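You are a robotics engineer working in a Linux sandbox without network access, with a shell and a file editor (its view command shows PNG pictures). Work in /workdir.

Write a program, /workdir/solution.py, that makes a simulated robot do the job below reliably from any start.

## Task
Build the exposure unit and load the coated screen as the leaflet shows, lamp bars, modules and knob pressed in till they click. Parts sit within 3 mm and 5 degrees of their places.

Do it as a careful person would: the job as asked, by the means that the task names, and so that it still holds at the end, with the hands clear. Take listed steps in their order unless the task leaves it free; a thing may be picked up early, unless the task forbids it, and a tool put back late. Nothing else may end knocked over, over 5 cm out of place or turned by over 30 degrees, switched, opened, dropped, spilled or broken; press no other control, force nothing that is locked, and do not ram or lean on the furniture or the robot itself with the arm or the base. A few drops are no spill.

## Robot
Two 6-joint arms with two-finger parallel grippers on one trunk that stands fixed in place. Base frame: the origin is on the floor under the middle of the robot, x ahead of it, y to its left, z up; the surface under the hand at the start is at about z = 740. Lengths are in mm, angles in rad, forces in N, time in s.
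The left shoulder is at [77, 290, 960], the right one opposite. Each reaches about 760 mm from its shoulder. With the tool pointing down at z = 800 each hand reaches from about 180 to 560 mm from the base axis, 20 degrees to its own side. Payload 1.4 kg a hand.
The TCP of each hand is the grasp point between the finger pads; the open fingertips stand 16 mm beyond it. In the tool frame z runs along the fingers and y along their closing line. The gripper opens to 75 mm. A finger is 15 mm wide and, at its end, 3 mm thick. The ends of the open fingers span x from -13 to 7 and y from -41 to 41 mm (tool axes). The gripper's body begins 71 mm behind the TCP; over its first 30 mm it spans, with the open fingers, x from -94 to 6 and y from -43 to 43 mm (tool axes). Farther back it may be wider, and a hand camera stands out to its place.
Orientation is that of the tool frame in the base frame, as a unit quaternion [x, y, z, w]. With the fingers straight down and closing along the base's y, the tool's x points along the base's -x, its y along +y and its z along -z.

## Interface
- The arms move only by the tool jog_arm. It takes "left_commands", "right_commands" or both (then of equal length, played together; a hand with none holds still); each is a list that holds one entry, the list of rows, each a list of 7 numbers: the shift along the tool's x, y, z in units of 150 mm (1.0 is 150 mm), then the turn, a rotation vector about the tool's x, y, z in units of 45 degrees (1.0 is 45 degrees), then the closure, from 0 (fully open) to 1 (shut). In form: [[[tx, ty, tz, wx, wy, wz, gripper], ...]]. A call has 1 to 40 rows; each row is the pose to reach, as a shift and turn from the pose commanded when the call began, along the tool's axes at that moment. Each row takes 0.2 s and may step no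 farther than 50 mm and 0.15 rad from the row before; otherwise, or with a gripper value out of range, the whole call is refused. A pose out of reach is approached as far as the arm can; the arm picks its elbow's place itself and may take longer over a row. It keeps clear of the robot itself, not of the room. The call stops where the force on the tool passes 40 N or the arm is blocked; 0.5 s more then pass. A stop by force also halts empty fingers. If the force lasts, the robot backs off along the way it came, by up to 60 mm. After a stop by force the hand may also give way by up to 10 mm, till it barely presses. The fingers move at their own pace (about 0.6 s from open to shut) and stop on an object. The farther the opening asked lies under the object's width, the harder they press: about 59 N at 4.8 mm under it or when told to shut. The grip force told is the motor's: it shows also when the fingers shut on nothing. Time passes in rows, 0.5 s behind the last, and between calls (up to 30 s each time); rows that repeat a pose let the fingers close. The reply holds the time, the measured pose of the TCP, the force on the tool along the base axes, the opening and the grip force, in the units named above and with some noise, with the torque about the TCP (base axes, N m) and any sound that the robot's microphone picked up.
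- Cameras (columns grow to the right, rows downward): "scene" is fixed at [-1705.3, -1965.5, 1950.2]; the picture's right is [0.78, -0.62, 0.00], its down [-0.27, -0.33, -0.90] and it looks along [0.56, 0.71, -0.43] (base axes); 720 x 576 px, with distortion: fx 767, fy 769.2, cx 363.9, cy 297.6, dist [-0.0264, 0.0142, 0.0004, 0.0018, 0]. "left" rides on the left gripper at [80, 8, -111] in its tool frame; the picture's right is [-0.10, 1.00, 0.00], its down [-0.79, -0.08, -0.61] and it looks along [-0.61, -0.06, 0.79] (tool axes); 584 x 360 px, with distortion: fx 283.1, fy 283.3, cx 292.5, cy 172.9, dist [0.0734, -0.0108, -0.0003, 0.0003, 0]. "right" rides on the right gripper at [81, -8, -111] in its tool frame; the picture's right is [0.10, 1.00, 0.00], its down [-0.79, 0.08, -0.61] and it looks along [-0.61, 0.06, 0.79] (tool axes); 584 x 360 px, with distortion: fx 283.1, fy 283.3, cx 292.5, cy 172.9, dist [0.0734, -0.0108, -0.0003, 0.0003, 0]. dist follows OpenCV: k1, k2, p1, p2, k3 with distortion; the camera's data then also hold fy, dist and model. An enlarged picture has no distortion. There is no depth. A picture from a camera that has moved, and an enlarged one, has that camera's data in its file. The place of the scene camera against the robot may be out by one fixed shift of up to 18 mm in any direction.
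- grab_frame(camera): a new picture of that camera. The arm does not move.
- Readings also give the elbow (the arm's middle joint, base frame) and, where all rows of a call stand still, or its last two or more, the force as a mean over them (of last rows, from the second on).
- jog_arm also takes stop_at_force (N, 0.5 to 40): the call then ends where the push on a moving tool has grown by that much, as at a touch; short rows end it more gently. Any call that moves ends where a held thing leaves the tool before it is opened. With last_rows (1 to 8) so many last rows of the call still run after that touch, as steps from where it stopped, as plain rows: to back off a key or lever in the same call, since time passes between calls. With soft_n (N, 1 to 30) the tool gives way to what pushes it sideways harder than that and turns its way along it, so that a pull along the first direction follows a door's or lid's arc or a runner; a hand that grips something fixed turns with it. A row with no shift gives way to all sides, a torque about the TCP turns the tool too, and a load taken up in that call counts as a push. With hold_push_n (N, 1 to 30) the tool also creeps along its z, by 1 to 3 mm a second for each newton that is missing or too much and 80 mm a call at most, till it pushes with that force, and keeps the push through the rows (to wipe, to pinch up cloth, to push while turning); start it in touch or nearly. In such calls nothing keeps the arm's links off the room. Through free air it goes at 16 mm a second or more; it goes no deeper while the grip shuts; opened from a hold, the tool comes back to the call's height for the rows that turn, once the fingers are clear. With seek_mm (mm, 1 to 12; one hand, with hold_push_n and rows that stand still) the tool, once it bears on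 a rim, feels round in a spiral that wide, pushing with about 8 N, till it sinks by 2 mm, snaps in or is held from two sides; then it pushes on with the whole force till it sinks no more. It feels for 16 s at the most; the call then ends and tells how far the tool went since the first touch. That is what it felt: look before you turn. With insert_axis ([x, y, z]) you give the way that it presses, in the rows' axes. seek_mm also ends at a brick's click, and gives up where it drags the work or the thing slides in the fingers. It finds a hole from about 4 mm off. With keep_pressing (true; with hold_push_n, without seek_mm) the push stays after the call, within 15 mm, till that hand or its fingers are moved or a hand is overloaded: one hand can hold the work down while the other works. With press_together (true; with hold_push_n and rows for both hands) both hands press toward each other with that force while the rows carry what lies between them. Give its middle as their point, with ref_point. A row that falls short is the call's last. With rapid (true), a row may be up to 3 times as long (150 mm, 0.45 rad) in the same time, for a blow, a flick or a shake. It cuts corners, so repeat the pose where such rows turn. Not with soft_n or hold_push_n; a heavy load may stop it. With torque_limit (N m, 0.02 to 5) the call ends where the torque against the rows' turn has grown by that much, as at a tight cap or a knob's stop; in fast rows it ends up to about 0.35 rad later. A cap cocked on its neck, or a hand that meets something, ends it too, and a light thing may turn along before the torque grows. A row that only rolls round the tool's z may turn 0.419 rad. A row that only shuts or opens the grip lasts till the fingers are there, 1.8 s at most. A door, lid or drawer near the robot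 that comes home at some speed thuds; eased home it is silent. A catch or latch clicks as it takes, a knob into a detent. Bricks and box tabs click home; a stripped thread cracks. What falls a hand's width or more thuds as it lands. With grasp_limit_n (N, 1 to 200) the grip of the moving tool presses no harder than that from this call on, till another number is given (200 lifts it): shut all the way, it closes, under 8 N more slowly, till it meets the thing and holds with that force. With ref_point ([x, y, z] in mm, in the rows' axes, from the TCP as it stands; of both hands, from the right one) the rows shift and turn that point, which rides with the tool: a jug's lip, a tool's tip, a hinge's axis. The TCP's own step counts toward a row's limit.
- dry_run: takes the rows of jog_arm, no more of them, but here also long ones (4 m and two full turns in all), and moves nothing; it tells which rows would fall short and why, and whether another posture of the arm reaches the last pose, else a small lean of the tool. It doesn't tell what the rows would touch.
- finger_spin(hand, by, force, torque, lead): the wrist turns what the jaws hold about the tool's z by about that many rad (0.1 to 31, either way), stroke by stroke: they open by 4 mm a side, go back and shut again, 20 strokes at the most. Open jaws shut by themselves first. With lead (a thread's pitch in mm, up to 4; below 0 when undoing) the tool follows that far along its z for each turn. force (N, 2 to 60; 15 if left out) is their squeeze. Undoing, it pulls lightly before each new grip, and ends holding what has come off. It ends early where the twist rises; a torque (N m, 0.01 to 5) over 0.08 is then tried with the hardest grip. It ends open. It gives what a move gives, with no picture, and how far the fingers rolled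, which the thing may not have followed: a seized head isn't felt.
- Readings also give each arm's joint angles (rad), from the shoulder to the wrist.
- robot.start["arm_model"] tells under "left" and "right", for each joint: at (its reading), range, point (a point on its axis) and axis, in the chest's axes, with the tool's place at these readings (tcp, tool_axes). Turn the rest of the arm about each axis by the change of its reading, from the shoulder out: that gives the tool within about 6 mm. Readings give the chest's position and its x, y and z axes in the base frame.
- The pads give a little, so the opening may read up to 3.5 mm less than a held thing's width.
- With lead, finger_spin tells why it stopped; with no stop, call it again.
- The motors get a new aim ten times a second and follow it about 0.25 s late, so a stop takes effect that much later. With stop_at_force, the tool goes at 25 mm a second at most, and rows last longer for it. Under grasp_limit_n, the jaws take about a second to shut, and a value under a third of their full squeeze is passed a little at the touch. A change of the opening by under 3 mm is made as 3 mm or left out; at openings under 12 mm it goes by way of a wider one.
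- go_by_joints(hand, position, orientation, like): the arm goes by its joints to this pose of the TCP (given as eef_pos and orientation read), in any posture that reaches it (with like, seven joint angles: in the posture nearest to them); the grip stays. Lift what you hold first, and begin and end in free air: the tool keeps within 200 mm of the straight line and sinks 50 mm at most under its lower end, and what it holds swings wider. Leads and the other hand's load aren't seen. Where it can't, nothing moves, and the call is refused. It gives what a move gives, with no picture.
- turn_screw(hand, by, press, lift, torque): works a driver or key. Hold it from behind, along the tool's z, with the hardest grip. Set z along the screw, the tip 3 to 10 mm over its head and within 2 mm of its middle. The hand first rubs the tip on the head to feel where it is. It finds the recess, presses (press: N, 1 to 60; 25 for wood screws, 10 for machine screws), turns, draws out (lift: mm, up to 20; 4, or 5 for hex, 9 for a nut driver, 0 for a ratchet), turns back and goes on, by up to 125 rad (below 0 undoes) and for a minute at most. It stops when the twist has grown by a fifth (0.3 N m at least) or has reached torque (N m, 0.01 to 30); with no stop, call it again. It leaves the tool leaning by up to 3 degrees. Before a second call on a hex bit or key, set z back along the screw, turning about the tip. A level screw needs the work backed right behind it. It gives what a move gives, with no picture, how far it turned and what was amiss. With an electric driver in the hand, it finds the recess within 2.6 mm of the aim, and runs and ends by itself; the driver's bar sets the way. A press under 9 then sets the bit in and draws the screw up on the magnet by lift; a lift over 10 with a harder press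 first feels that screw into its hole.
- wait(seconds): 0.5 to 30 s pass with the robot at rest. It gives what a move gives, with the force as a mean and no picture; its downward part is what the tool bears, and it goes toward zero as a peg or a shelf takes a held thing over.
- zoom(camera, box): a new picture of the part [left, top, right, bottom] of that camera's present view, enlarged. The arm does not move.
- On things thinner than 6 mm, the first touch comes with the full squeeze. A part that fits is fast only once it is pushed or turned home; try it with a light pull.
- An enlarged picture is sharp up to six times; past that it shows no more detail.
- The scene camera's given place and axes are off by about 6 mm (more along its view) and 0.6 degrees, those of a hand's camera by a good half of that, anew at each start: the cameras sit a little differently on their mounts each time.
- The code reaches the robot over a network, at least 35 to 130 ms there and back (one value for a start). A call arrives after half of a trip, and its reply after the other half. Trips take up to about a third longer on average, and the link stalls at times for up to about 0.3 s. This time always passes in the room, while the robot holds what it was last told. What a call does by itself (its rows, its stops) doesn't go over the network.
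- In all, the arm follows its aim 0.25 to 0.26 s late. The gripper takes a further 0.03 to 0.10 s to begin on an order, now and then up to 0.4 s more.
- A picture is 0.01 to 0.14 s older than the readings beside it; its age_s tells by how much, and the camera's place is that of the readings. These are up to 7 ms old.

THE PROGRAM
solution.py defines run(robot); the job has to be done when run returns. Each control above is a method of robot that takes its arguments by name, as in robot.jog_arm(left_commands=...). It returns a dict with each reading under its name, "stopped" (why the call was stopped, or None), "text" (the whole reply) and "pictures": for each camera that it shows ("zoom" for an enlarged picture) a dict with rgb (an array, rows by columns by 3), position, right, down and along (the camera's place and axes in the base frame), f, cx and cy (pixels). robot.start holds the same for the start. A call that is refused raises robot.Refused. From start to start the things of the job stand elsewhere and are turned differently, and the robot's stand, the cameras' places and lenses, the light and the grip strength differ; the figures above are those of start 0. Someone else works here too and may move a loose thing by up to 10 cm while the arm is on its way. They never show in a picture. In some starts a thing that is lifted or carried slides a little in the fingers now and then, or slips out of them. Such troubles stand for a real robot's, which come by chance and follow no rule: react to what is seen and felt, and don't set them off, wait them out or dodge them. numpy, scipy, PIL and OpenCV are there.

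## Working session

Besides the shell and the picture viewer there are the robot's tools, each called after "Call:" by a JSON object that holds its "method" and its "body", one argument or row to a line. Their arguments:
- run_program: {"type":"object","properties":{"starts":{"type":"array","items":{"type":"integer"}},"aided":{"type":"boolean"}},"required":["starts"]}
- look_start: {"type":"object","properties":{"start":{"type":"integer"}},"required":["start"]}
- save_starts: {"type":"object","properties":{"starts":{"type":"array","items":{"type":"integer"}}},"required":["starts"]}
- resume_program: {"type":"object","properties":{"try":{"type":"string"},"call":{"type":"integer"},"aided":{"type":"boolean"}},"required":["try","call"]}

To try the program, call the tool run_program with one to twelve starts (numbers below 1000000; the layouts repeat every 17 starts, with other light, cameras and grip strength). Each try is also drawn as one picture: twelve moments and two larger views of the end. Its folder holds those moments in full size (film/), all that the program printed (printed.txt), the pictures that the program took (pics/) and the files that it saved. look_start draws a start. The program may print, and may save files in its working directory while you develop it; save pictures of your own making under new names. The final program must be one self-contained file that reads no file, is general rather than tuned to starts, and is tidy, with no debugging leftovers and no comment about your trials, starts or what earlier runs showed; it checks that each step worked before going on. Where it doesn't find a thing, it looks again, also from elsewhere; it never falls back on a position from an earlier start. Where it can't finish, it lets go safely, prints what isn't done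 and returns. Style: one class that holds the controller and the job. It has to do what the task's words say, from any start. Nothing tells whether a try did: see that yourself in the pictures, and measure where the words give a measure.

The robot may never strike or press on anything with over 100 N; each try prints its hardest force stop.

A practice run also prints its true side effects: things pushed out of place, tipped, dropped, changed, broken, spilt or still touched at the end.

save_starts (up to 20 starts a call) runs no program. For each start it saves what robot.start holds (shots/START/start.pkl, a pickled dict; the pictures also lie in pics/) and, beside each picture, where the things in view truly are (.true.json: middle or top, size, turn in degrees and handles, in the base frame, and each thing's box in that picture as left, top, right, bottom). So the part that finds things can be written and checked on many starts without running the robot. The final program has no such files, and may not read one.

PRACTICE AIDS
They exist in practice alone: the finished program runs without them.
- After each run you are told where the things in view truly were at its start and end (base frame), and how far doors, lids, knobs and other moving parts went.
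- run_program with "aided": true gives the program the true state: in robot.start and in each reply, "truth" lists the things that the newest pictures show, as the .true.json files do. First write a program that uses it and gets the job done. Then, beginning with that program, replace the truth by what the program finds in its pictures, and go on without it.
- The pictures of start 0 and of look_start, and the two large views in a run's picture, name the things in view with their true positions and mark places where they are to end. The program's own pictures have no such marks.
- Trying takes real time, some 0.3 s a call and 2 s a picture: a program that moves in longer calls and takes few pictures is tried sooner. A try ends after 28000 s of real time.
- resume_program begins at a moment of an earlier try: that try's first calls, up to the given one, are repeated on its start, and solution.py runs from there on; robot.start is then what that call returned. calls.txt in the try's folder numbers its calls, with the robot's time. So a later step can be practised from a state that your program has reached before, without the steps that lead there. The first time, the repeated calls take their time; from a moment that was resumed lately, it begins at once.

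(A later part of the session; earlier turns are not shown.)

```bash
cd /workdir && cat src/c_vision.py src/d_core.py
```

```text
# ---------------------------------------------------------------- matching models to pictures

def project(picture, points):
    """Pixels of points given in the camera's frame."""
    return picture.centre + picture.focal * points[..., :2] / np.maximum(points[..., 2:], 5)


def sample(image, pixels):
    return cv2.remap(image, pixels.astype(np.float32), None, cv2.INTER_LINEAR, borderMode=cv2.BORDER_REPLICATE)


def cover(mask, picture, corners, margin=0):
    """Marks what a convex body hides; corners are in the camera's frame."""
    corners = corners[corners[:, 2] > 10]
    if len(corners) > 2:
        polygon = cv2.convexHull(project(picture, corners).round().astype(np.int32))
        cv2.fillConvexPoly(mask, polygon, 1)
        cv2.polylines(mask, [polygon], True, 1, 1 + int(2 * margin * picture.focal / corners[:, 2].mean()))


def blocked(mask, pixels):
    column, row = np.moveaxis(np.clip(pixels, 0, np.subtract(mask.shape[::-1], 1)).astype(int), -1, 0)
    return mask[row, column] > 0


def edge_candidates(picture, hiders, model, T, reach):
    """Steps in colour within reach pixels across the outline of a model at T in the camera's frame."""
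    points, normals, index = outline(model, inv(T)[:3, 3])
    seen = apply(T, points)
    pixels = project(picture, seen)
    free = (seen[:, 2] > 30) & ~blocked(picture.mask, pixels)
    for other, from_camera in hiders:
        passed, leave = crossings(other, apply(from_camera, seen[free]), from_camera[:3, 3])
        free[free] = ~(passed & (leave > .01)).any(1)
    if free.sum() < 4:
        return None
    points, normals, index, pixels = points[free], normals[free], index[free], pixels[free]
    edges = model.edges[index]
    along = unit(project(picture, apply(T, points + .1 * edges['along'])) - pixels)
    across = along[:, ::-1] * [1, -1]
    across *= np.sign(((project(picture, apply(T, points + .1 * normals)) - pixels) * across).sum(1))[:, None]
    steps = np.arange(-reach - 3.0, reach + 4)
    comb = pixels[:, None] + steps[:, None] * across[:, None]
    colour = sum(sample(picture.image, comb + k * along[:, None]) for k in (-1.5, 0, 1.5)) / 3
    slope = norm(colour[:, 3:-1] - colour[:, 1:-3], axis=2)
    before, peak, after = slope[:, :-2], slope[:, 1:-1], slope[:, 2:]
    ratio = np.log((colour[:, 1:-5] + 12) / (colour[:, 5:-1] + 12))
    weights = WEIGHTS[edges['material']][:, None]
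    contrast = np.where(weights.any(2), (ratio * weights).sum(2), norm(ratio, axis=2) / 2)
    return Record(points=points, pixels=pixels, across=across, index=index, weight=edges['weight'], share=free.mean(),
                  offset=steps[3:-3] + np.clip((before - after) / (2 * (before - 2 * peak + after) - 1e-6), -.5, .5),
                  strength=np.clip(contrast * 12 - .2, 0, 1) * (peak > before) * (peak >= after) * peak / (peak + 5))


def pull_of(match, T, centre):
    """Normal equations of one view, for the model's six freedoms and the camera's two sideways ones."""
    points = apply(T, match.points)
    seen = apply(match.A, points) + match.slip
    miss = match.offset - ((project(match.picture, seen) - match.pixels) * match.across).sum(1)[:, None]
    chance = match.strength * np.exp(-.5 * (miss / match.width) ** 2)
    total = chance.sum(1)
    match.miss, match.found, match.crisp = (chance * miss).sum(1) / (total + 1e-9), total / (total + .15), chance.max(1)
    pull = np.c_[match.across, -(match.across * seen[:, :2]).sum(1) / seen[:, 2]] * match.picture.focal / seen[:, 2:]
    match.pull = pull @ match.A[:3, :3]
    J = np.c_[match.pull, np.cross(points - apply(T, centre), match.pull), pull[:, :2]]
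    weighted = J.T * (match.found * match.weight / match.variance)
    return weighted @ J, weighted @ match.miss


def fit(views, model, T, prior, blurs=(3, 2, 1.2, .7, .4), expected=None, slack=.01):
    """Pulls a model onto the edges in views: (picture, things that may hide it, T's frame in the camera's).

    prior is the information that holds T to expected, blurs are the shrinking capture ranges in mm, and slack
    is how far each camera may be from its given place."""
    expected = T if expected is None else expected
    result = Record(T=T, information=np.zeros((6, 6)), score=0.0, share=0.0, sought=0.0, merit=-1.0, matches=[])
    slips = np.zeros((len(views), 3))
    for blur in blurs:
        matches = []
        for (picture, hiders, A), slip in zip(views, slips):
            scale = picture.focal / max(apply(A @ T, model.centre)[2], 100)
            width = max(blur * scale, 1.1)
            match = edge_candidates(picture, hiders, model, shift(slip) @ A @ T, int(2.5 * width) + 1)
            if match:
                match.picture, match.A, match.slip, match.width = picture, A, slip, width
                match.variance = (.2 + (.2 * scale) ** 2 + (width / 4) ** 2) * (1 + match.weight.sum() / 50)
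                matches.append(match)
        if not matches:
            return result
        for _ in range(3):
            H, g = np.eye(6 + 2 * len(matches)) / slack ** 2, np.zeros(6 + 2 * len(matches))
            H[:6, :6], g[:6] = prior, prior @ difference(expected, T, model.centre)
            g[6:] = -np.concatenate([match.slip[:2] for match in matches]) / slack ** 2
            for k, match in enumerate(matches):
                rows, (own_H, own_g) = np.r_[:6, 6 + 2 * k, 7 + 2 * k], pull_of(match, T, model.centre)
                H[np.ix_(rows, rows)] += own_H
                g[rows] += own_g
            step = np.linalg.solve(H, g)
            T = nudged(T, step[:6], model.centre)
            for match, change in zip(matches, step[6:].reshape(-1, 2)):
                match.slip[:2] += change
        sought = sum(match.weight.sum() for match in matches)
        result = Record(T=T, information=np.linalg.inv(np.linalg.inv(H)[:6, :6]), matches=matches,
                        score=sum(match.weight @ np.clip(match.crisp / .25, 0, 1) for match in matches) / sought,
                        merit=sum(match.weight @ match.crisp for match in matches) - .25 * sought, sought=sought,
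                        share=sum(match.share for match in matches))
    return result


def coloured(image, reference, colours):
    """Where an image has one of these colours."""
    red, green, blue = np.moveaxis(np.log(image / reference + .06), -1, 0)
    values = np.stack([(red + green + blue) / 3, red - green, blue - green], axis=-1)[..., None, :]
    low, high = np.moveaxis(colours, -1, 0)
    return ((values > low) & (values < high)).all(-1).any(-1)


def silhouette(picture, model, T):
    mask = np.zeros_like(picture.mask)
    for body in model.bodies:
        cover(mask, picture, apply(inv(picture.T) @ T, body.corners))
    return mask


def top_view(picture, mask, corner, size, cell, height):
    """The picture as seen from above on a level plane (first index x), and where it is blind."""
    grid = corner + cell * np.moveaxis(np.indices(size), 0, -1)
    seen = apply(inv(picture.T), np.dstack([grid, np.full(size, height)]))
    pixels = project(picture, seen)
    return sample(picture.image, pixels), blocked(mask, pixels) | (seen[..., 2] < 30)


def edge_maps(image, blind, wanted):
    """How well each cell, give or take one, suits an edge of each material facing each of 16 ways."""
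    logs = np.log(cv2.GaussianBlur(image, (0, 0), .6) + 12)
    slope = np.stack([cv2.Sobel(logs, -1, *order) for order in ((0, 1), (1, 0))]) / -4
    strongest = np.take_along_axis(slope, norm(slope, axis=0).argmax(-1)[None, ..., None], -1)[..., 0]
    ways = (rz(np.arange(16) * 22.5) @ X)[:, :2].astype(np.float32)
    maps = []
    for weights in WEIGHTS:
        step = slope @ weights if weights.any() else strongest
        facing = np.tensordot(ways, step, 1)
        facing = facing if weights.any() else np.abs(facing)
        value = (np.clip(facing / .15 - .15, 0, 1) * (facing > .92 * norm(step, axis=0)) * wanted).astype(np.uint8)
        maps += [np.where(blind, np.uint8(35), cv2.dilate(layer, None)) for layer in value]
    return np.array(maps)


def scan(picture, mask, model, rests, region, cell, colours=None):
    """Tries a model in each resting pose all over a region (low and high corner); best (score, pose) per tile."""
    height, tile = TABLE + 18, int(np.clip(2000 / model.size[2], 28 * cell, 120) / cell)
    border = int((norm(model.size) / 2 + 90) / cell)
    tiles = np.ceil((region[1] - region[0]) / (tile * cell)).astype(int)
    corner = region[0] - border * cell
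    image, blind = top_view(picture, mask, corner, tuple(tiles * tile + 2 * border), cell, height)
    wanted = np.full(blind.shape, 100, np.uint8)
    if colours:
        wanted *= coloured(image, picture.arm.mat_colour, colours) & ~blind
        wanted = cv2.dilate(cv2.erode(wanted, np.ones((2, 2))), np.ones((7, 7)))
    windows = sliding_window_view(edge_maps(image, blind, wanted), (tile, tile), axis=(1, 2))
    eye, results = picture.T[:3, 3], []
    for first in border + tile * np.array(list(np.ndindex(*tiles))):
        middle = np.r_[corner + cell * (first + tile / 2), TABLE + 6]
        square = np.s_[first[0]:first[0] + tile, first[1]:first[1] + tile]
        if blind[square].mean() > .9 or unit(eye - middle)[2] < .45 or (cell < 3 and not wanted[square].any()):
            continue
        best = (0, None)
        for T in shift(middle) @ rests:
            points, normals, index = outline(model, apply(inv(T), eye))
            some = slice(None, None, 1 + len(index) // 90)
            rays = apply(T, points[some]) - eye
            spots = (eye + rays * (height - eye[2]) / rays[:, 2:] - middle)[:, :2] / cell
            spots = first + np.clip(spots, -border, border).round().astype(int)
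            way = (heading(normals[some] @ T[:3, :3].T) / 22.5).round().astype(int) % 16
            total = windows[model.edges['material'][index[some]] * 16 + way, *spots.T].sum(0, dtype=np.uint16)
            _, score, _, (j, i) = cv2.minMaxLoc(cv2.GaussianBlur(total, (3, 3), .5) / (100 * len(way)))
            if score > best[0]:
                best = score, shift(cell * np.array([i - tile / 2, j - tile / 2, 0])) @ T
        results.append(best)
    return sorted((result for result in results if result[0] > .4), key=lambda result: -result[0])


# ---------------------------------------------------------------- height maps

MAP_CORNER, MAP_SIZE, MAP_CELL = np.array([100, -800]), (420, 900), 2.0


def map_index(points):
    index = np.clip((points[..., :2] - MAP_CORNER) / MAP_CELL + .5, 0, np.subtract(MAP_SIZE, 1)).astype(int)
    return index[..., 0], index[..., 1]


def height_map(placed):
    """The top surface of the table with these (model, pose) on it."""
    heights = np.full(MAP_SIZE, TABLE, np.float32)
    for model, T in placed:
        for body in model.bodies:
            area = tuple(slice(index.min(), index.max() + 1) for index in map_index(apply(T, body.corners)))
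            planes = body.planes @ inv(T)
            slope = np.where(np.abs(planes[:, 2]) < 1e-4, 1e-4, planes[:, 2])
            level = -((MAP_CORNER + MAP_CELL * np.moveaxis(np.mgrid[area], 0, -1)) @ planes[:, :2].T + planes[:, 3]) / slope
            top, bottom = level[..., slope > 0].min(-1), level[..., slope < 0].max(-1)
            heights[area] = np.maximum(heights[area], np.where(top >= bottom, top, 0))
    return heights


def widened(heights, radius):
    return cv2.dilate(heights, cv2.getStructuringElement(cv2.MORPH_ELLIPSE, (1 + 2 * round(radius / MAP_CELL),) * 2))


def headroom(heights, points):
    """How far the nearest of these rows of points is above the surface."""
    return (points[..., 2] - heights[map_index(points)]).min(-1)


def lattice(xs, ys, zs):
    return np.stack(np.meshgrid(xs, ys, zs), axis=-1).reshape(-1, 3).astype(float)


def hand_points():
    """Points on the shut fingers, and on the gripper's body, wrist and camera."""
    lines = [([-6, .1, 15], [6, .1, 15.5], 4), ([-6, 2.5, 14], [7, 2.5, 14], 4), ([-6, .1, 15], [-50, .1, -43], 10),
             ([8, .1, 14], [9, .1, -45], 8), ([8, 2, 14], [8, 7, -13], 5), ([8, 7, -13], [9, 24, -55], 7),
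             ([-6, 2.5, 14], [-16, 7, -13], 5), ([-16, 7, -13], [-37, 24, -55], 7), ([-70, 24, -65], [5, 24, -65], 6)]
    finger = np.vstack([np.linspace(*entry) for entry in lines])
    bulk = [lattice(np.linspace(-94, 6, 6), np.linspace(-45, 45, 5), [-71]), lattice([-94], [-45, 0, 45], [-100]),
            lattice([66, 96], [-22, 0, 22], [-98, -125]), lattice([-129, -85, -44, 0, 41], [-32, 32], [-138, -195])]
    return np.vstack([finger, finger * [1, -1, 1]]), np.vstack(bulk)


FINGERS, BULK = hand_points()


def fingers_at(T, opening):
    """Points on the fingers for tool poses and their openings."""
    spread = np.asarray(opening)[..., None, None] / 2 * np.sign(FINGERS[:, 1:2])
    return apply(T, FINGERS) + spread * T[..., None, :3, 1]


# ---------------------------------------------------------------- grasps

PADS = 9 * Z
STRAIGHT = [(np.eye(3), 16, 0), (np.eye(3), 8, 1.5)]
# How the hand may stand against a grasp: its turn, how much wider than the part it opens, and the cost.
# A small part turns square as the fingers shut on it, and one let go on an edge drops onto its face.
ASKEW = [(rx(a) @ rz(b), 18, 2 + (abs(a) + abs(b)) / 8) for a in (-16, 0, 16) for b in (-18, 0, 18) if a or b]
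TIPPED = [(ry(a), 8, abs(a) / 8) for a in (-24, -12, 12, 24)]
NARROW = [(np.eye(3), 3, 4)]
STANCE = np.dtype([('arm', int), ('spot', int), ('family', int), ('tool', float, (4, 4)), ('grasp', float, (4, 4)),
                   ('width', float), ('margin', float), ('sight', float), ('cost', float)])


def grasps(kind):
    """Tool poses in a part's frame; those that differ only by the part's symmetry share a family."""
    part, rows = PARTS[kind], []
    for axis, width, point in part.grips:
        turns = {'x': [rz(90)], 'y': [rz(0)], 'z': [rx(90)], 'any': rz(np.arange(0, 180, 15))}[axis]
        flaw = .04 * norm(point - SHAPES[kind].centre)
        for R in (R @ rz(flip) @ DOWN for R in turns for flip in (0, 180)[:1 + any(point[:2])]):
            # The screen is held near a corner, so that the camera sees past it.
            middle = point + R @ X * (np.abs(R @ X) @ SHAPES[kind].size / 2 - 42) * (kind == 'screen')
            rows += [(pose(R @ ry(lean), middle) @ shift(-PADS - back * Z), width, flaw + back / 3)
                     for lean in np.arange(-180, 180, 7.5) for back in (0, 2.5)[:1 + int(kind == 'post')]]
    T, width, flaw = map(np.array, zip(*rows))
    twins = pose(rz(np.arange(0, 360, part.period or 7.5)))
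    family = np.tile(np.arange(len(rows)), len(twins))
    return Record(T=np.concatenate(twins[:, None] @ T), family=family, width=width[family],
                  flaw=(flaw - flaw.min())[family])


def least(values, index, size):
    """The least value under each index."""
    result = np.full(size, np.inf)
    np.minimum.at(result, index, values)
    return result


def way_in(T):
    """The direction nearest to straight down in which open fingers slide past what is between them."""
    return unit(T[..., 2, 1:2] * T[..., :3, 1] - Z)
class Setback(Exception):
    """A step did not work as meant."""


class Failure(Exception):
    """A step did not work however often it was tried."""


class ExposureUnitBuilder:
    """Controller and job."""

    def __init__(self, robot):
        self.robot = robot
        self.arms = {}
        start = robot.start
        for hand in HANDS:
            self.arms[hand] = Record(name=hand, links=read_links(start['arm_model'][hand], start['chest position']),
                                     error=ERROR_MEAN.copy(), calibrated=False, astray=False, held=None, grasp=None,
                                     source=None, point=PADS, wall=720)
        self.chance = np.random.default_rng(0)
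        self.clicks = 0
        self.setbacks = 0
        self.case = None
        self.unchecked = None
        self.things = []
        self.fixtures = []
        self.take_readings(start)
        for hand, arm in self.arms.items():
            camera = start['pictures'][hand]
            axes = Rotation.from_matrix(np.array([camera['right'], camera['down'], camera['along']]).T).as_matrix()
            self.rebase(arm)
            arm.mount = arm.eye = inv(arm.command) @ pose(axes, camera['position'])
            arm.opening = arm.width
            arm.lens = Record(size=np.array(np.shape(camera['rgb'])[1::-1]), focal=camera['f'],
                              centre=np.array([camera['cx'], camera['cy']]))

    # ------------------------------------------------------------ readings and pictures

    def call(self, control, **arguments):
        try:
            reply = getattr(self.robot, control)(**arguments)
        except self.robot.Refused as refusal:
            raise Setback(f'{control} was refused: {refusal}') from refusal
        self.clicks += any(sound in reply['text'] for sound in ('click', 'snap'))
        return reply

    def take_readings(self, reply):
        for hand, arm in self.arms.items():
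            arm.angles = list(reply[hand + '_joint angles'])
            arm.q = (np.array(arm.angles)[arm.links.used] - arm.links.zero) * arm.links.signs
            arm.width = reply[hand + '_width']

    @staticmethod
    def rebase(arm):
        """Takes the measured pose as the commanded one, as the robot does at the start and after a stop."""
        arm.command, arm.aim, arm.trim, arm.push = forward(arm.links, arm.q), arm.q, np.zeros(6), np.zeros(3)

    def snap(self, arm, point=None, radius=0):
        """A picture of the whole view, or enlarged on a ball round a point."""
        middle = half = arm.lens.size / 2
        if point is not None:
            seen = apply(inv(camera_pose(arm, arm.q, arm.error)), point)
            half = half * np.clip(arm.lens.focal * radius * norm(seen) / max(seen[2], 30) ** 2 / half[1], .2, 1)
            middle = np.clip(project(arm.lens, seen), half, arm.lens.size - half)
        reply = self.call('zoom', camera=arm.name, box=np.r_[middle - half, middle + half].round().astype(int).tolist())
        return self.develop(arm, reply['pictures']['zoom'])

    def develop(self, arm, data):
        """A picture with its camera's true pose and a mask over the hand."""
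        rgb = np.asarray(data['rgb'])
        picture = Record(arm=arm, rgb=rgb, image=cv2.GaussianBlur(rgb.astype(np.float32), (0, 0), .8),
                         focal=data['f'], centre=np.array([data['cx'], data['cy']]) - .5, width=arm.width, q=arm.q)
        return self.register(picture)

    @staticmethod
    def register(picture):
        arm = picture.arm
        picture.T = camera_pose(arm, picture.q, arm.error)
        picture.frame = np.ones(picture.image.shape[:2], np.uint8)
        picture.frame[4:-4, 4:-4] = 0
        picture.frame[max(0, int(picture.centre[1] + .3 * picture.focal)):] = 1
        picture.mask = picture.frame.copy()
        for s in (-1, 1):
            for half in FINGER_HALVES:
                corners = apply(inv(arm.eye), (half + picture.width / 2 * Y) * [1, s, 1])
                cover(picture.mask, picture, corners, 1.3 if arm.calibrated else 7)
        return picture

    # ------------------------------------------------------------ calibration

    def sight_case(self, picture, guess=None):
        """Fits the case freely to one picture, from a guess or from a search; notes it in the picture."""
        if guess is None:
            turns, region = pose(rz(np.arange(0, 360, 5))), np.array([[250, -250], [720, 450]])
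        else:
            turns, region = pose(rz(heading(guess[:3, 0]) + np.arange(-8, 9, 4))), guess[:2, 3] + [[-80], [80]]
        picture.sighting = None
        seated = [thing for thing in self.things if thing.seat is not None]
        guesses = [T for _, T in scan(picture, picture.mask, shape(*case_body()), turns, region, 6)[:3]]
        for T in [guess][:bool(seated) and guess is not None] + guesses:
            hiders = [(SHAPES[thing.kind], inv(T @ thing.seat) @ picture.T) for thing in seated]
            found = fit([(picture, hiders, inv(picture.T))], SHAPES[self.case.kind if seated else 'case'], T,
                        stiffness(30, 30, 30, 6, 6, 10), (10, 7, 5, 3, 2, 1.2, .7, .4)[2 * (T is guess):])
            if found.score > (.62 if seated else .75) and found.share > (.12 if seated else .28):
                picture.sighting = Record(T=inv(picture.T) @ found.T, information=found.information)
                return found.T
        return None

    def solve_arms(self, pictures):
        """Finds the errors of both arms that make all sightings agree on one case, flat on the table."""
        groups, centre, count = [], SHAPES['case'].centre, len(ERROR_MEAN)
        noise = np.linalg.inv(stiffness(.6, .6, .4, .07, .07, .12))
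        for arm in self.arms.values():
            own = [picture for picture in pictures if picture.arm is arm and picture.sighting]
            if own:
                spread = np.linalg.inv([picture.sighting.information for picture in own]) + noise
                groups.append((arm, np.array([picture.q for picture in own]),
                               np.array([picture.sighting.T for picture in own]),
                               np.linalg.inv(np.linalg.cholesky(spread))))
                rough = own[-1].T @ own[-1].sighting.T

        def misfit(x):
            case, terms = pose(rz(x[2]), (x[0], x[1], TABLE)), [x[3:]]
            for (arm, q, seen, weight), error in zip(groups, x[3:].reshape(-1, count)):
                T = camera_pose(arm, q, ERROR_MEAN + ERROR_SPREAD * error) @ seen
                off = np.c_[apply(T, centre) - apply(case, centre), rotvec(T[:, :3, :3] @ case[:3, :3].T)]
                off = (weight @ off[..., None])[..., 0]
                terms.append((off / (1 + (off ** 2).sum(1, keepdims=True) / 30) ** .35).ravel())
            return np.concatenate(terms)

        x = least_squares(misfit, np.r_[rough[:2, 3], heading(rough[:3, 0]), np.zeros(count * len(groups))]).x
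        for group, error in zip(groups, x[3:].reshape(-1, count)):
            group[0].error = ERROR_MEAN + ERROR_SPREAD * error
        self.case = Record(kind='case', T=pose(rz(x[2]), (x[0], x[1], TABLE)), seat=None)
        for picture in pictures:
            self.register(picture)

    def solve_eye(self, arm, pictures):
        """Finds the camera's place on the hand from the outline of the open fingers."""
        views = [(Record(**{**vars(picture), 'mask': picture.frame}), [], inv(arm.mount))
                 for picture in pictures if picture.arm is arm and picture.width > 72]
        model, prior = open_fingers(), stiffness(4, 3, 5, .3, .3, .3)
        fits = [fit(views, model, shift(guess), prior, (4, 3, 2, 1, .6, .4), np.eye(4))
                for guess in ((0, 0, 0), (-6, 0, 8), (6, 0, -8), (0, 5, 0), (0, -5, 0))]
        best = max(fits, key=lambda found: found.merit)
        if best.score < .6:
            raise Setback(f'the {arm.name} camera does not show its fingers clearly')
        arm.eye, arm.calibrated = inv(best.T) @ arm.mount, True
```

```bash
cd /workdir && cat src/e_find.py src/g_plan.py
```

```text
    # ------------------------------------------------------------ finding things

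    def place_of(self, thing):
        """A thing's pose, whether it lies loose, sits in the case or rides in a hand."""
        for arm in self.arms.values():
            if arm.held is thing:
                return tool_pose(arm, arm.q) @ arm.grasp
        return thing.T if thing.seat is None else self.case.T @ thing.seat

    def views(self, pictures, kind, T, skip=None, frame=np.eye(4)):
        """The pictures as views for fitting a model at T, each with the known things that may hide it."""
        model, views = SHAPES[kind], []
        others = [(SHAPES[thing.kind], self.place_of(thing)) for thing in [self.case, *self.things] if thing is not skip]
        for picture in pictures:
            eye, hiders = picture.T[:3, 3], []
            ray = apply(T, model.centre) - eye
            for other, where in others:
                middle = apply(where, other.centre) - eye
                aside = norm(middle - ray * np.clip(middle @ ray / (ray @ ray), 0, 1))
                if aside < (norm(model.size) + norm(other.size)) / 2:
                    hiders.append((other, inv(where) @ picture.T))
            views.append((picture, hiders, inv(picture.T) @ frame))
        return views

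    def find_fixtures(self, pictures):
        """The two mats and the leaflet, which the hands and the case have to keep clear of."""
        flat, y = stiffness(50, 50, .1, .05, .05, 10), self.case.T[1, 3]
        self.fixtures = []
        views = [(picture, [], inv(picture.T)) for picture in pictures]
        trials = [('leaflet', (25, 12, 8, 4, 2), [shift((x, y + side, TABLE)) for x in (660, 710, 760)
                                                  for side in (-70, 0, 70)])]
        for hand in HANDS:
            region = np.array([[360, -115], [590, 115]]) + [0, y + 290 * SIDE[hand]]
            turns = pose(rz(np.arange(-15, 16, 3)), -6 * Z)
            trials.append(('mat', (8, 4, 2), [T for picture in pictures if picture.arm.name == hand for _, T in
                                              scan(picture, picture.mask, SHAPES['mat'], turns, region, 5)[:1]]))
        for kind, blurs, guesses in trials:
            fits = [fit(views, SHAPES[kind], T, flat, blurs) for T in guesses]
            best = max(fits, key=lambda found: found.score * min(found.share, 1.5), default=None)
            if best and best.score > .4:
                self.fixtures.append(Record(kind=kind, T=best.T, seat=None))
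        mats = [fixture for fixture in self.fixtures if fixture.kind == 'mat']
        if not mats:
            raise Setback('the work mats are not in view')
        self.fixtures += [Record(kind='pegs', T=mat.T, seat=None) for mat in mats if mat.T[1, 3] > y]
        self.arms['left'].wall = self.bench()[1, 1] + 210
        for arm in self.arms.values():
            pixels = 1 + np.vstack([picture.image[silhouette(picture, SHAPES['mat'], mat.T) > picture.mask]
                                    for picture in pictures if picture.arm is arm for mat in mats])
            arm.mat_colour = np.median(pixels / pixels[:, 1:2], axis=0) * np.median(pixels[:, 1])

    def surface(self, *skip):
        """The height map of all that is not in a hand or to be skipped."""
        skip = [*skip, *(arm.held for arm in self.arms.values())]
        return height_map([(SHAPES[thing.kind], self.place_of(thing)) for thing in [self.case, *self.fixtures, *self.things]
                           if not any(thing is other for other in skip)])

    def judge(self, pictures, kind, T, ground, blurs=(6, 4, 2.5, 1.5, .8, .4)):
        """Fits a loose part from a guess; the merit drops unless it has the part's colours and rests on the ground."""
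        model = SHAPES[kind]
        found = fit(self.views(pictures, kind, T), model, T, stiffness(10, 10, 3, 8, 8, 15), blurs, slack=1.2)
        placed = apply(found.T, model.edges['point'])
        if not found.matches or headroom(ground.low, placed) < -7 or headroom(ground.high, placed) > 7:
            found.score, found.merit = 0, -1e3
            return found
        pixels = np.vstack([match.picture.image[cv2.erode(silhouette(match.picture, model, found.T), None)
                                                > match.picture.mask][::5] for match in found.matches])
        found.colour = coloured(pixels, pictures[0].arm.mat_colour, PARTS[kind].colours).sum() / (len(pixels) + 1)
        doubt = max(0, .6 - found.colour) + .015 * (1 - found.T[2, 2]) + .2 * (kind in ('bar', 'switch') and found.T[2, 2] < -.7)
        found.score, found.merit = found.score * (1 - doubt), found.merit - .5 * doubt * found.sought
        return found

    def ground(self):
        """What a loose part may rest on; what seems to lie on the leaflet is printed there."""
        heights = self.surface(*(fixture for fixture in self.fixtures if fixture.kind == 'pegs'))
        heights[height_map([(SHAPES['leaflet'], fixture.T) for fixture in self.fixtures if fixture.kind == 'leaflet']) > TABLE] += 300
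        return Record(heights=heights, low=-widened(-heights, 4), high=widened(heights, 4))

    def masked(self, picture, things):
        return picture.mask + sum(silhouette(picture, SHAPES[thing.kind], self.place_of(thing)) for thing in things)

    def search(self, pictures, kind, region):
        """Fits of a kind of part anywhere in a region, the likeliest first and none on top of another."""
        model, part, ground = SHAPES[kind], PARTS[kind], self.ground()
        cell, points = 3.5 if model.size[1] > 80 else 2, model.edges['point']
        guesses = []
        for picture in pictures:
            mask = self.masked(picture, self.things)
            for score, T in scan(picture, mask, model, rests(kind, cell), region, cell, part.colours)[:2 + 2 * part.count]:
                ray = picture.T[:3, 3] - apply(T, model.centre)
                raised = shift(np.arange(-6, 100, 3)[:, None] * ray / ray[2]) @ T
                guesses.append((score, raised[np.argmax(headroom(ground.heights, apply(raised, points)) > -4)]))
        guesses.sort(key=lambda guess: -guess[0])
        fits = [self.judge(pictures, kind, T, ground) for _, T in guesses[:8 + 8 * part.count]]
        kept = []
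        for found in sorted(fits, key=lambda found: -found.merit):
            if found.score > .4 and all(norm(difference(found.T, other.T, model.centre)[:3]) > 22 for other in kept):
                kept.append(found)
        return kept

    def rummage(self, pictures, kind, point):
        """Fits a part that may lean in any way near a point, from random guesses that are bred and sifted."""
        model, ground, fits = SHAPES[kind], self.ground(), []
        known = [thing for thing in self.things + self.fixtures if thing.kind != 'mat']
        pictures = [Record(**{**vars(picture), 'mask': cv2.dilate(self.masked(picture, known), np.ones((9, 9)))})
                    for picture in pictures]
        turns = Rotation.random(200, self.chance).as_matrix()
        guesses = pose(turns, self.chance.normal(point, 35, (200, 3)) - turns @ model.centre)
        for scatter in np.outer(np.linspace(1, 0, 6), np.repeat([norm(model.size) / 10, .4], 3)):
            fits += [self.judge(pictures, kind, shift(-headroom(ground.heights, apply(T, model.edges['point'])) * Z) @ T,
                                ground, (12, 9, 6, 4, 2, 1)) for T in guesses]
            fits = sorted(fits, key=lambda found: -found.merit)[:5]
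            guesses = [nudged(found.T, self.chance.normal(0, scatter), model.centre) for found in fits * 10]
        return fits[0]

    def identify(self, pictures, kind, T):
        """The best fit near a guess, among all the ways that the part may lie there."""
        model, ground = SHAPES[kind], self.ground()
        region = apply(T, model.centre)[:2] + np.array([[-25], [25]])
        fits = [self.judge(pictures, kind, T, ground), *(found for found in self.search(pictures, kind, region)
                                                         if norm(difference(found.T, T, model.centre)[:2]) < 30)]
        T = max(fits, key=lambda found: found.merit).T
        if norm(model.size) < 75:
            middle = apply(T, model.centre)
            fits += [self.judge(pictures, kind, shift(middle - apply(rest, model.centre)) @ rest, ground)
                     for rest in rests(kind, 9)[::3]]
        for _ in range(2):
            T = max(fits, key=lambda found: found.merit).T
            guesses = [T @ over for over in turnovers(model)]
            guesses += [nudged(T, step, model.centre) for step in self.chance.normal(0, [2] * 3 + [6 / norm(model.size)] * 3, (5, 6))]
            fits += [self.judge(pictures, kind, guess, ground, (2, 1.4, 1, .7, .5, .4)) for guess in guesses]
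        return self.laid_flat(pictures, kind, max(fits, key=lambda found: found.merit), ground)

    def laid_flat(self, pictures, kind, found, ground):
        """Takes the small tilt out of a fit that has level ground under it."""
        model, axis = SHAPES[kind], found.T[:3, np.abs(found.T[2, :3]).argmax()]
        if not PARTS[kind].period and abs(found.T[2, 2]) < .5:
            axis = unit(Z - found.T[2, 2] * found.T[:3, 2])
        middle, tilt = apply(found.T, model.centre), np.cross(axis * np.sign(axis[2]), Z)
        level = ground.heights[map_index(apply(found.T, model.edges['point']))].max()
        if found.matches and norm(tilt) < .3 and ground.low[map_index(middle)] > level - 1:
            T = about(middle, rotation(tilt)) @ found.T
            T[2, 3] += level - apply(T, model.corners)[:, 2].min()
            flat = fit(self.views(pictures, kind, T), model, T, stiffness(5, 5, .7, .1, .1, 10), slack=1)
            if flat.merit > .8 * found.merit:
                found.T = flat.T
        found.T = shift(np.clip(-headroom(ground.low, apply(found.T, model.edges['point'])), 0, 4) * Z) @ found.T
        return found

    # ------------------------------------------------------------ taking stock

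    def nearest_arm(self, point):
        return min(self.arms.values(), key=lambda arm: norm(point - arm.links.base))

    def look_round(self, point, radius, count):
        """Pictures of a ball round a point from directions that differ."""
        arm = self.nearest_arm(point)
        self.call_up(arm)
        posts, pictures, arm.opening = self.lookouts(arm, point), [], 75
        cost = np.abs(posts.distance - 3.2 * radius) / 150 - 2 * np.minimum(posts.ray[:, 2], .85)
        for _ in range(count if len(cost) else 0):
            best = np.argmin(cost + 1.5 * np.abs(posts.q - arm.aim).max(1))
            cost = cost + 8 * np.maximum(0, .6 - norm(posts.ray - posts.ray[best], axis=1))
            self.travel(arm, posts.q[best])
            pictures.append(self.snap(arm, point, radius))
        return pictures

    def inspect(self, kind, T):
        """Measures a part from close by."""
        model = SHAPES[kind]
        return self.identify(self.look_round(apply(T, model.centre), norm(model.size) / 2 + 20, 3), kind, T)

    def missing(self, kind):
        return PARTS[kind].count - sum(thing.kind == kind for thing in self.things)

    def follow_up(self, kind, candidates):
        """Inspects what looks like a missing part, and takes into stock what is one."""
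        doubtful = []

        def enter(found):
            centre = apply(found.T, SHAPES[kind].centre)
            if self.missing(kind) and all(norm(centre - apply(self.place_of(thing), SHAPES[thing.kind].centre)) > 12
                                          for thing in self.things):
                self.things.append(Record(kind=kind, T=found.T, seat=None, unsure=False))

        for candidate in sorted(candidates, key=lambda found: -found.score)[:self.missing(kind) + 4]:
            if not self.missing(kind) or len(doubtful) >= self.missing(kind) and candidate.score < .6:
                break
            found = self.inspect(kind, candidate.T)
            if found.score > .8:
                enter(found)
            elif found.score > .68:
                doubtful.append(found)
        for found in sorted(doubtful, key=lambda found: -found.score):
            enter(found)

    def bench(self):
        """Low and high corner of the area that the mats and the case span."""
        mats = np.array([fixture.T[:2, 3] for fixture in self.fixtures if fixture.kind == 'mat'])
        middle = np.r_[mats[:, 0].mean(), mats[:, 1].mean() if len(mats) == 2 else self.case.T[1, 3]]
        return middle + np.array([[-175, -415], [175, 415]])

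    def take_stock(self, kinds, pictures=()):
        """Finds the missing parts of these kinds: in the given pictures, then in new ones from nearer and nearer."""
        region = self.bench() + [[-70, -70], [110, 70]]
        for spacing in (None, 260, 170):
            if spacing and any(map(self.missing, kinds)):
                xs, ys = (np.linspace(low + 90, high - 90, 1 + round((high - low - 180) / spacing)) for low, high in region.T)
                pictures = [picture for point in lattice(xs, ys, [TABLE]) for picture in self.look_round(point, spacing / 2, 1)]
            for kind in filter(self.missing, kinds):
                self.follow_up(kind, self.search(pictures, kind, region))

    def find_again(self, thing):
        """Looks for a part where it was last, then round there, then all over the bench."""
        T, model = self.place_of(thing), SHAPES[thing.kind]
        self.things = [other for other in self.things if other is not thing]
        T = shift(-max(0, headroom(self.ground().heights, apply(T, model.edges['point']))) * Z) @ T
        found = self.inspect(thing.kind, T)
        if found.score > (.65 if norm(difference(found.T, T, model.centre)[:3]) < 10 else .72):
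            self.things.append(Record(kind=thing.kind, T=found.T, seat=None, unsure=False))
            return
        point = np.r_[T[:2, 3], TABLE + 15]
        pictures = self.look_round(point, 130, 3)
        self.follow_up(thing.kind, self.search(pictures, thing.kind, point[:2] + np.array([[-150], [150]])))
        if self.missing(thing.kind):
            self.follow_up(thing.kind, [self.rummage(pictures, thing.kind, point) for _ in range(3)])
        self.take_stock([thing.kind])

    def find_case(self):
        """Measures the case anew."""
        point = apply(self.case.T, SHAPES['case'].centre)
        for count, guess in ((1, self.case.T), (3, None)):
            for picture in self.look_round(point, 100 + 30 * count, count):
                T = self.sight_case(picture, guess)
                if T is not None:
                    self.case.T = levelled(T, TABLE)
                    return
        raise Setback('the case is not in view')

    # ------------------------------------------------------------ planning

    def stances(self, kind, lie, spots, leans, obstacles):
        """Every way for a hand to hold a part that lies so, moved to each of the spots, with its cost."""
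        model, ways, rows, spare = SHAPES[kind], grasps(kind), [], len(spots) > 1
        for R, margin, penalty in leans:
            T = lie @ ways.T @ about(PADS, R)
            askance = np.abs((lie @ ways.T)[:, 2, 1])
            chosen = np.flatnonzero((T[:, 2, 2] < -.45) & ((askance < askance.min() + .02) | (PARTS[kind].period > 0)
                                                           | (len(spots) == 1) & (askance < .5)))
            T = T[chosen]
            if leans is TIPPED:
                T[:, 2, 3] -= apply(T @ inv(ways.T[chosen]), model.corners)[..., 2].min(1)
            if len(spots) > 1:
                above = np.hstack([fingers_at(T, ways.width[chosen]), apply(T, BULK)])[..., 2].min(1) > 0
                T, chosen = T[above], chosen[above]
            for number, arm in enumerate(self.arms.values()):
                for first in range(0, len(spots), 20):
                    poses = spots[first:first + 20, None] @ T
                    leeway = np.min([self.leeway(arm, readings_for(arm, shift(-up * way_in(poses)) @ poses)) for up in (0, 45)], axis=0)
                    spot, way = np.nonzero(leeway > .04 + .04 * spare)
                    poses, leeway, way = poses[spot, way], leeway[spot, way], chosen[way]
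                    fingers = np.hstack([fingers_at(poses, ways.width[way] + extra) for extra in (0, margin)])
                    room, bulk = headroom(obstacles.near, fingers), self.clearance(arm, poses, obstacles.far)
                    row = np.zeros(len(way), STANCE)
                    row['sight'] = sight = unit(apply(poses, arm.eye[:3, 3]) - apply(poses, PADS))[:, 2]
                    row['arm'], row['spot'], row['family'] = number, first + spot, 2 * ways.family[way] + number
                    row['tool'], row['grasp'], row['width'], row['margin'] = poses, inv(ways.T[way]), ways.width[way], margin
                    row['cost'] = (penalty + ways.flaw[way] + 5 * (1 + poses[:, 2, 2]) + 2 * (1 - sight) + 3 * askance[way] ** 2
                                   + 6 * np.maximum(0, .3 - leeway) + np.maximum(0, 1 - bulk / 20)
                                   + np.clip(1 - headroom(obstacles.wide, fingers), 0, 1.5) + .4 * np.maximum(0, 3 - room))
                    rows.append(row[(room > .3) & (bulk > 5 * spare)])
        return np.concatenate([np.zeros(0, STANCE), *rows])

    def free_spots(self, kind, lie, heights):
        """Moves that take a part lying at the origin to level, free places."""
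        high, low, (near, far) = widened(heights, 14), -widened(-heights, 14), self.bench()
        period = PARTS[kind].period if lie[2, 2] > .9 else 360
        points = lattice(np.arange(near[0] + 15, far[0] - 100, 12), np.arange(near[1] + 20, far[1] - 20, 12), [0])
        points[:, 2] = heights[map_index(points)]
        points = points[(points[:, 2] < TABLE + MAT + 1) & (high - low < 1)[map_index(points)]]
        spots = np.concatenate([np.zeros((0, 4, 4)), *pose(rz(np.arange(0, period or 1, 15)), points[:, None])])
        footprint = apply(spots @ lie, SHAPES[kind].edges['point'][::7])
        under = map_index(footprint)
        spots = spots[(high[under].max(1) - low[under].min(1) < 1) & (footprint[..., 0].min(1) > near[0] - 10)]
        return self.chance.permutation(spots)[:300 if period else 60]

    def plan(self, thing, seats, keep_free, detours):
        """The next pick and put on the cheapest way to one of the seats or, without seats, to a free place.

        With detours, a part that no one grasp serves at both ends is set down in between and taken anew."""
        kind, here, size = thing.kind, np.eye(4)[None], 2 * grasps(thing.kind).family.max() + 2
        obstacles, small = self.obstacles(thing), SHAPES[kind].size[1] < 45
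        around = Record(near=obstacles.near, wide=obstacles.wide, far=self.obstacles().far)
        picks = self.stances(kind, thing.T, here, STRAIGHT + ASKEW * int(norm(SHAPES[kind].size) < 66), around)
        picks['cost'] += 2 * self.setbacks * self.chance.random(len(picks))
        puts, ends = np.zeros(0, STANCE), []
        for seat in seats:
            puts = np.r_[puts, self.stances(kind, self.case.T @ seat, here, [(np.eye(3), 8, 0)], obstacles)]
            ends += [seat] * (len(puts) - len(ends))
        puts['cost'] = 2 * puts['cost'] + (10 if small else 35) * np.maximum(0, .68 - puts['sight'])

        def totals(stances):
            return stances['cost'] + least(puts['cost'], puts['family'], size)[stances['family']]

        if detours:
            heights = np.maximum(obstacles.heights, height_map(keep_free))
            for R in [np.eye(3), rx(90)][:1 + (small and thing.T[2, 2] < .7)]:
                lie = resting(SHAPES[kind], R)
                spots = self.free_spots(kind, lie, heights)
                level = self.stances(kind, lie, spots, STRAIGHT[:1], obstacles)
                onward = least(totals(level) if seats else level['cost'], level['spot'], len(spots))
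                if kind == 'bar' and thing.T[2, 2] < .7:
                    level = np.concatenate([level, *(self.stances(kind, shift(1.5 * Z) @ resting(SHAPES[kind], rx(tip) @ R),
                                                                  spots, NARROW, obstacles) for tip in (-32, 32))])
                elif small and kind != 'post' and thing.T[2, 2] < .7:
                    level = np.r_[level, self.stances(kind, lie, spots, TIPPED, obstacles)]
                level['cost'] += onward[level['spot']] + 3.5
                puts = np.r_[puts, level]
        if not np.isfinite(totals(picks)).any():
            return Record(thing=thing, cost=np.inf)
        pick = picks[totals(picks).argmin()]
        best = np.where(puts['family'] == pick['family'], puts['cost'], np.inf).argmin()
        pick['grasp'] = puts[best]['grasp']
        return Record(thing=thing, cost=totals(picks).min(), arm=self.arms[HANDS[pick['arm']]], pick=pick, put=puts[best],
                      seat=ends[best] if best < len(ends) else None)

    def choose(self, things, seats, keep_free):
        """The plan for the handiest of some parts."""
        plans = sorted((self.plan(thing, seats, keep_free, False) for thing in things), key=lambda plan: plan.cost)
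        for plan in plans:
            if plan.cost > 7:
                plan = self.plan(plan.thing, seats, keep_free, True)
            if np.isfinite(plan.cost):
                return plan
        raise Setback(f'there is no way to take the {things[0].kind}')
```

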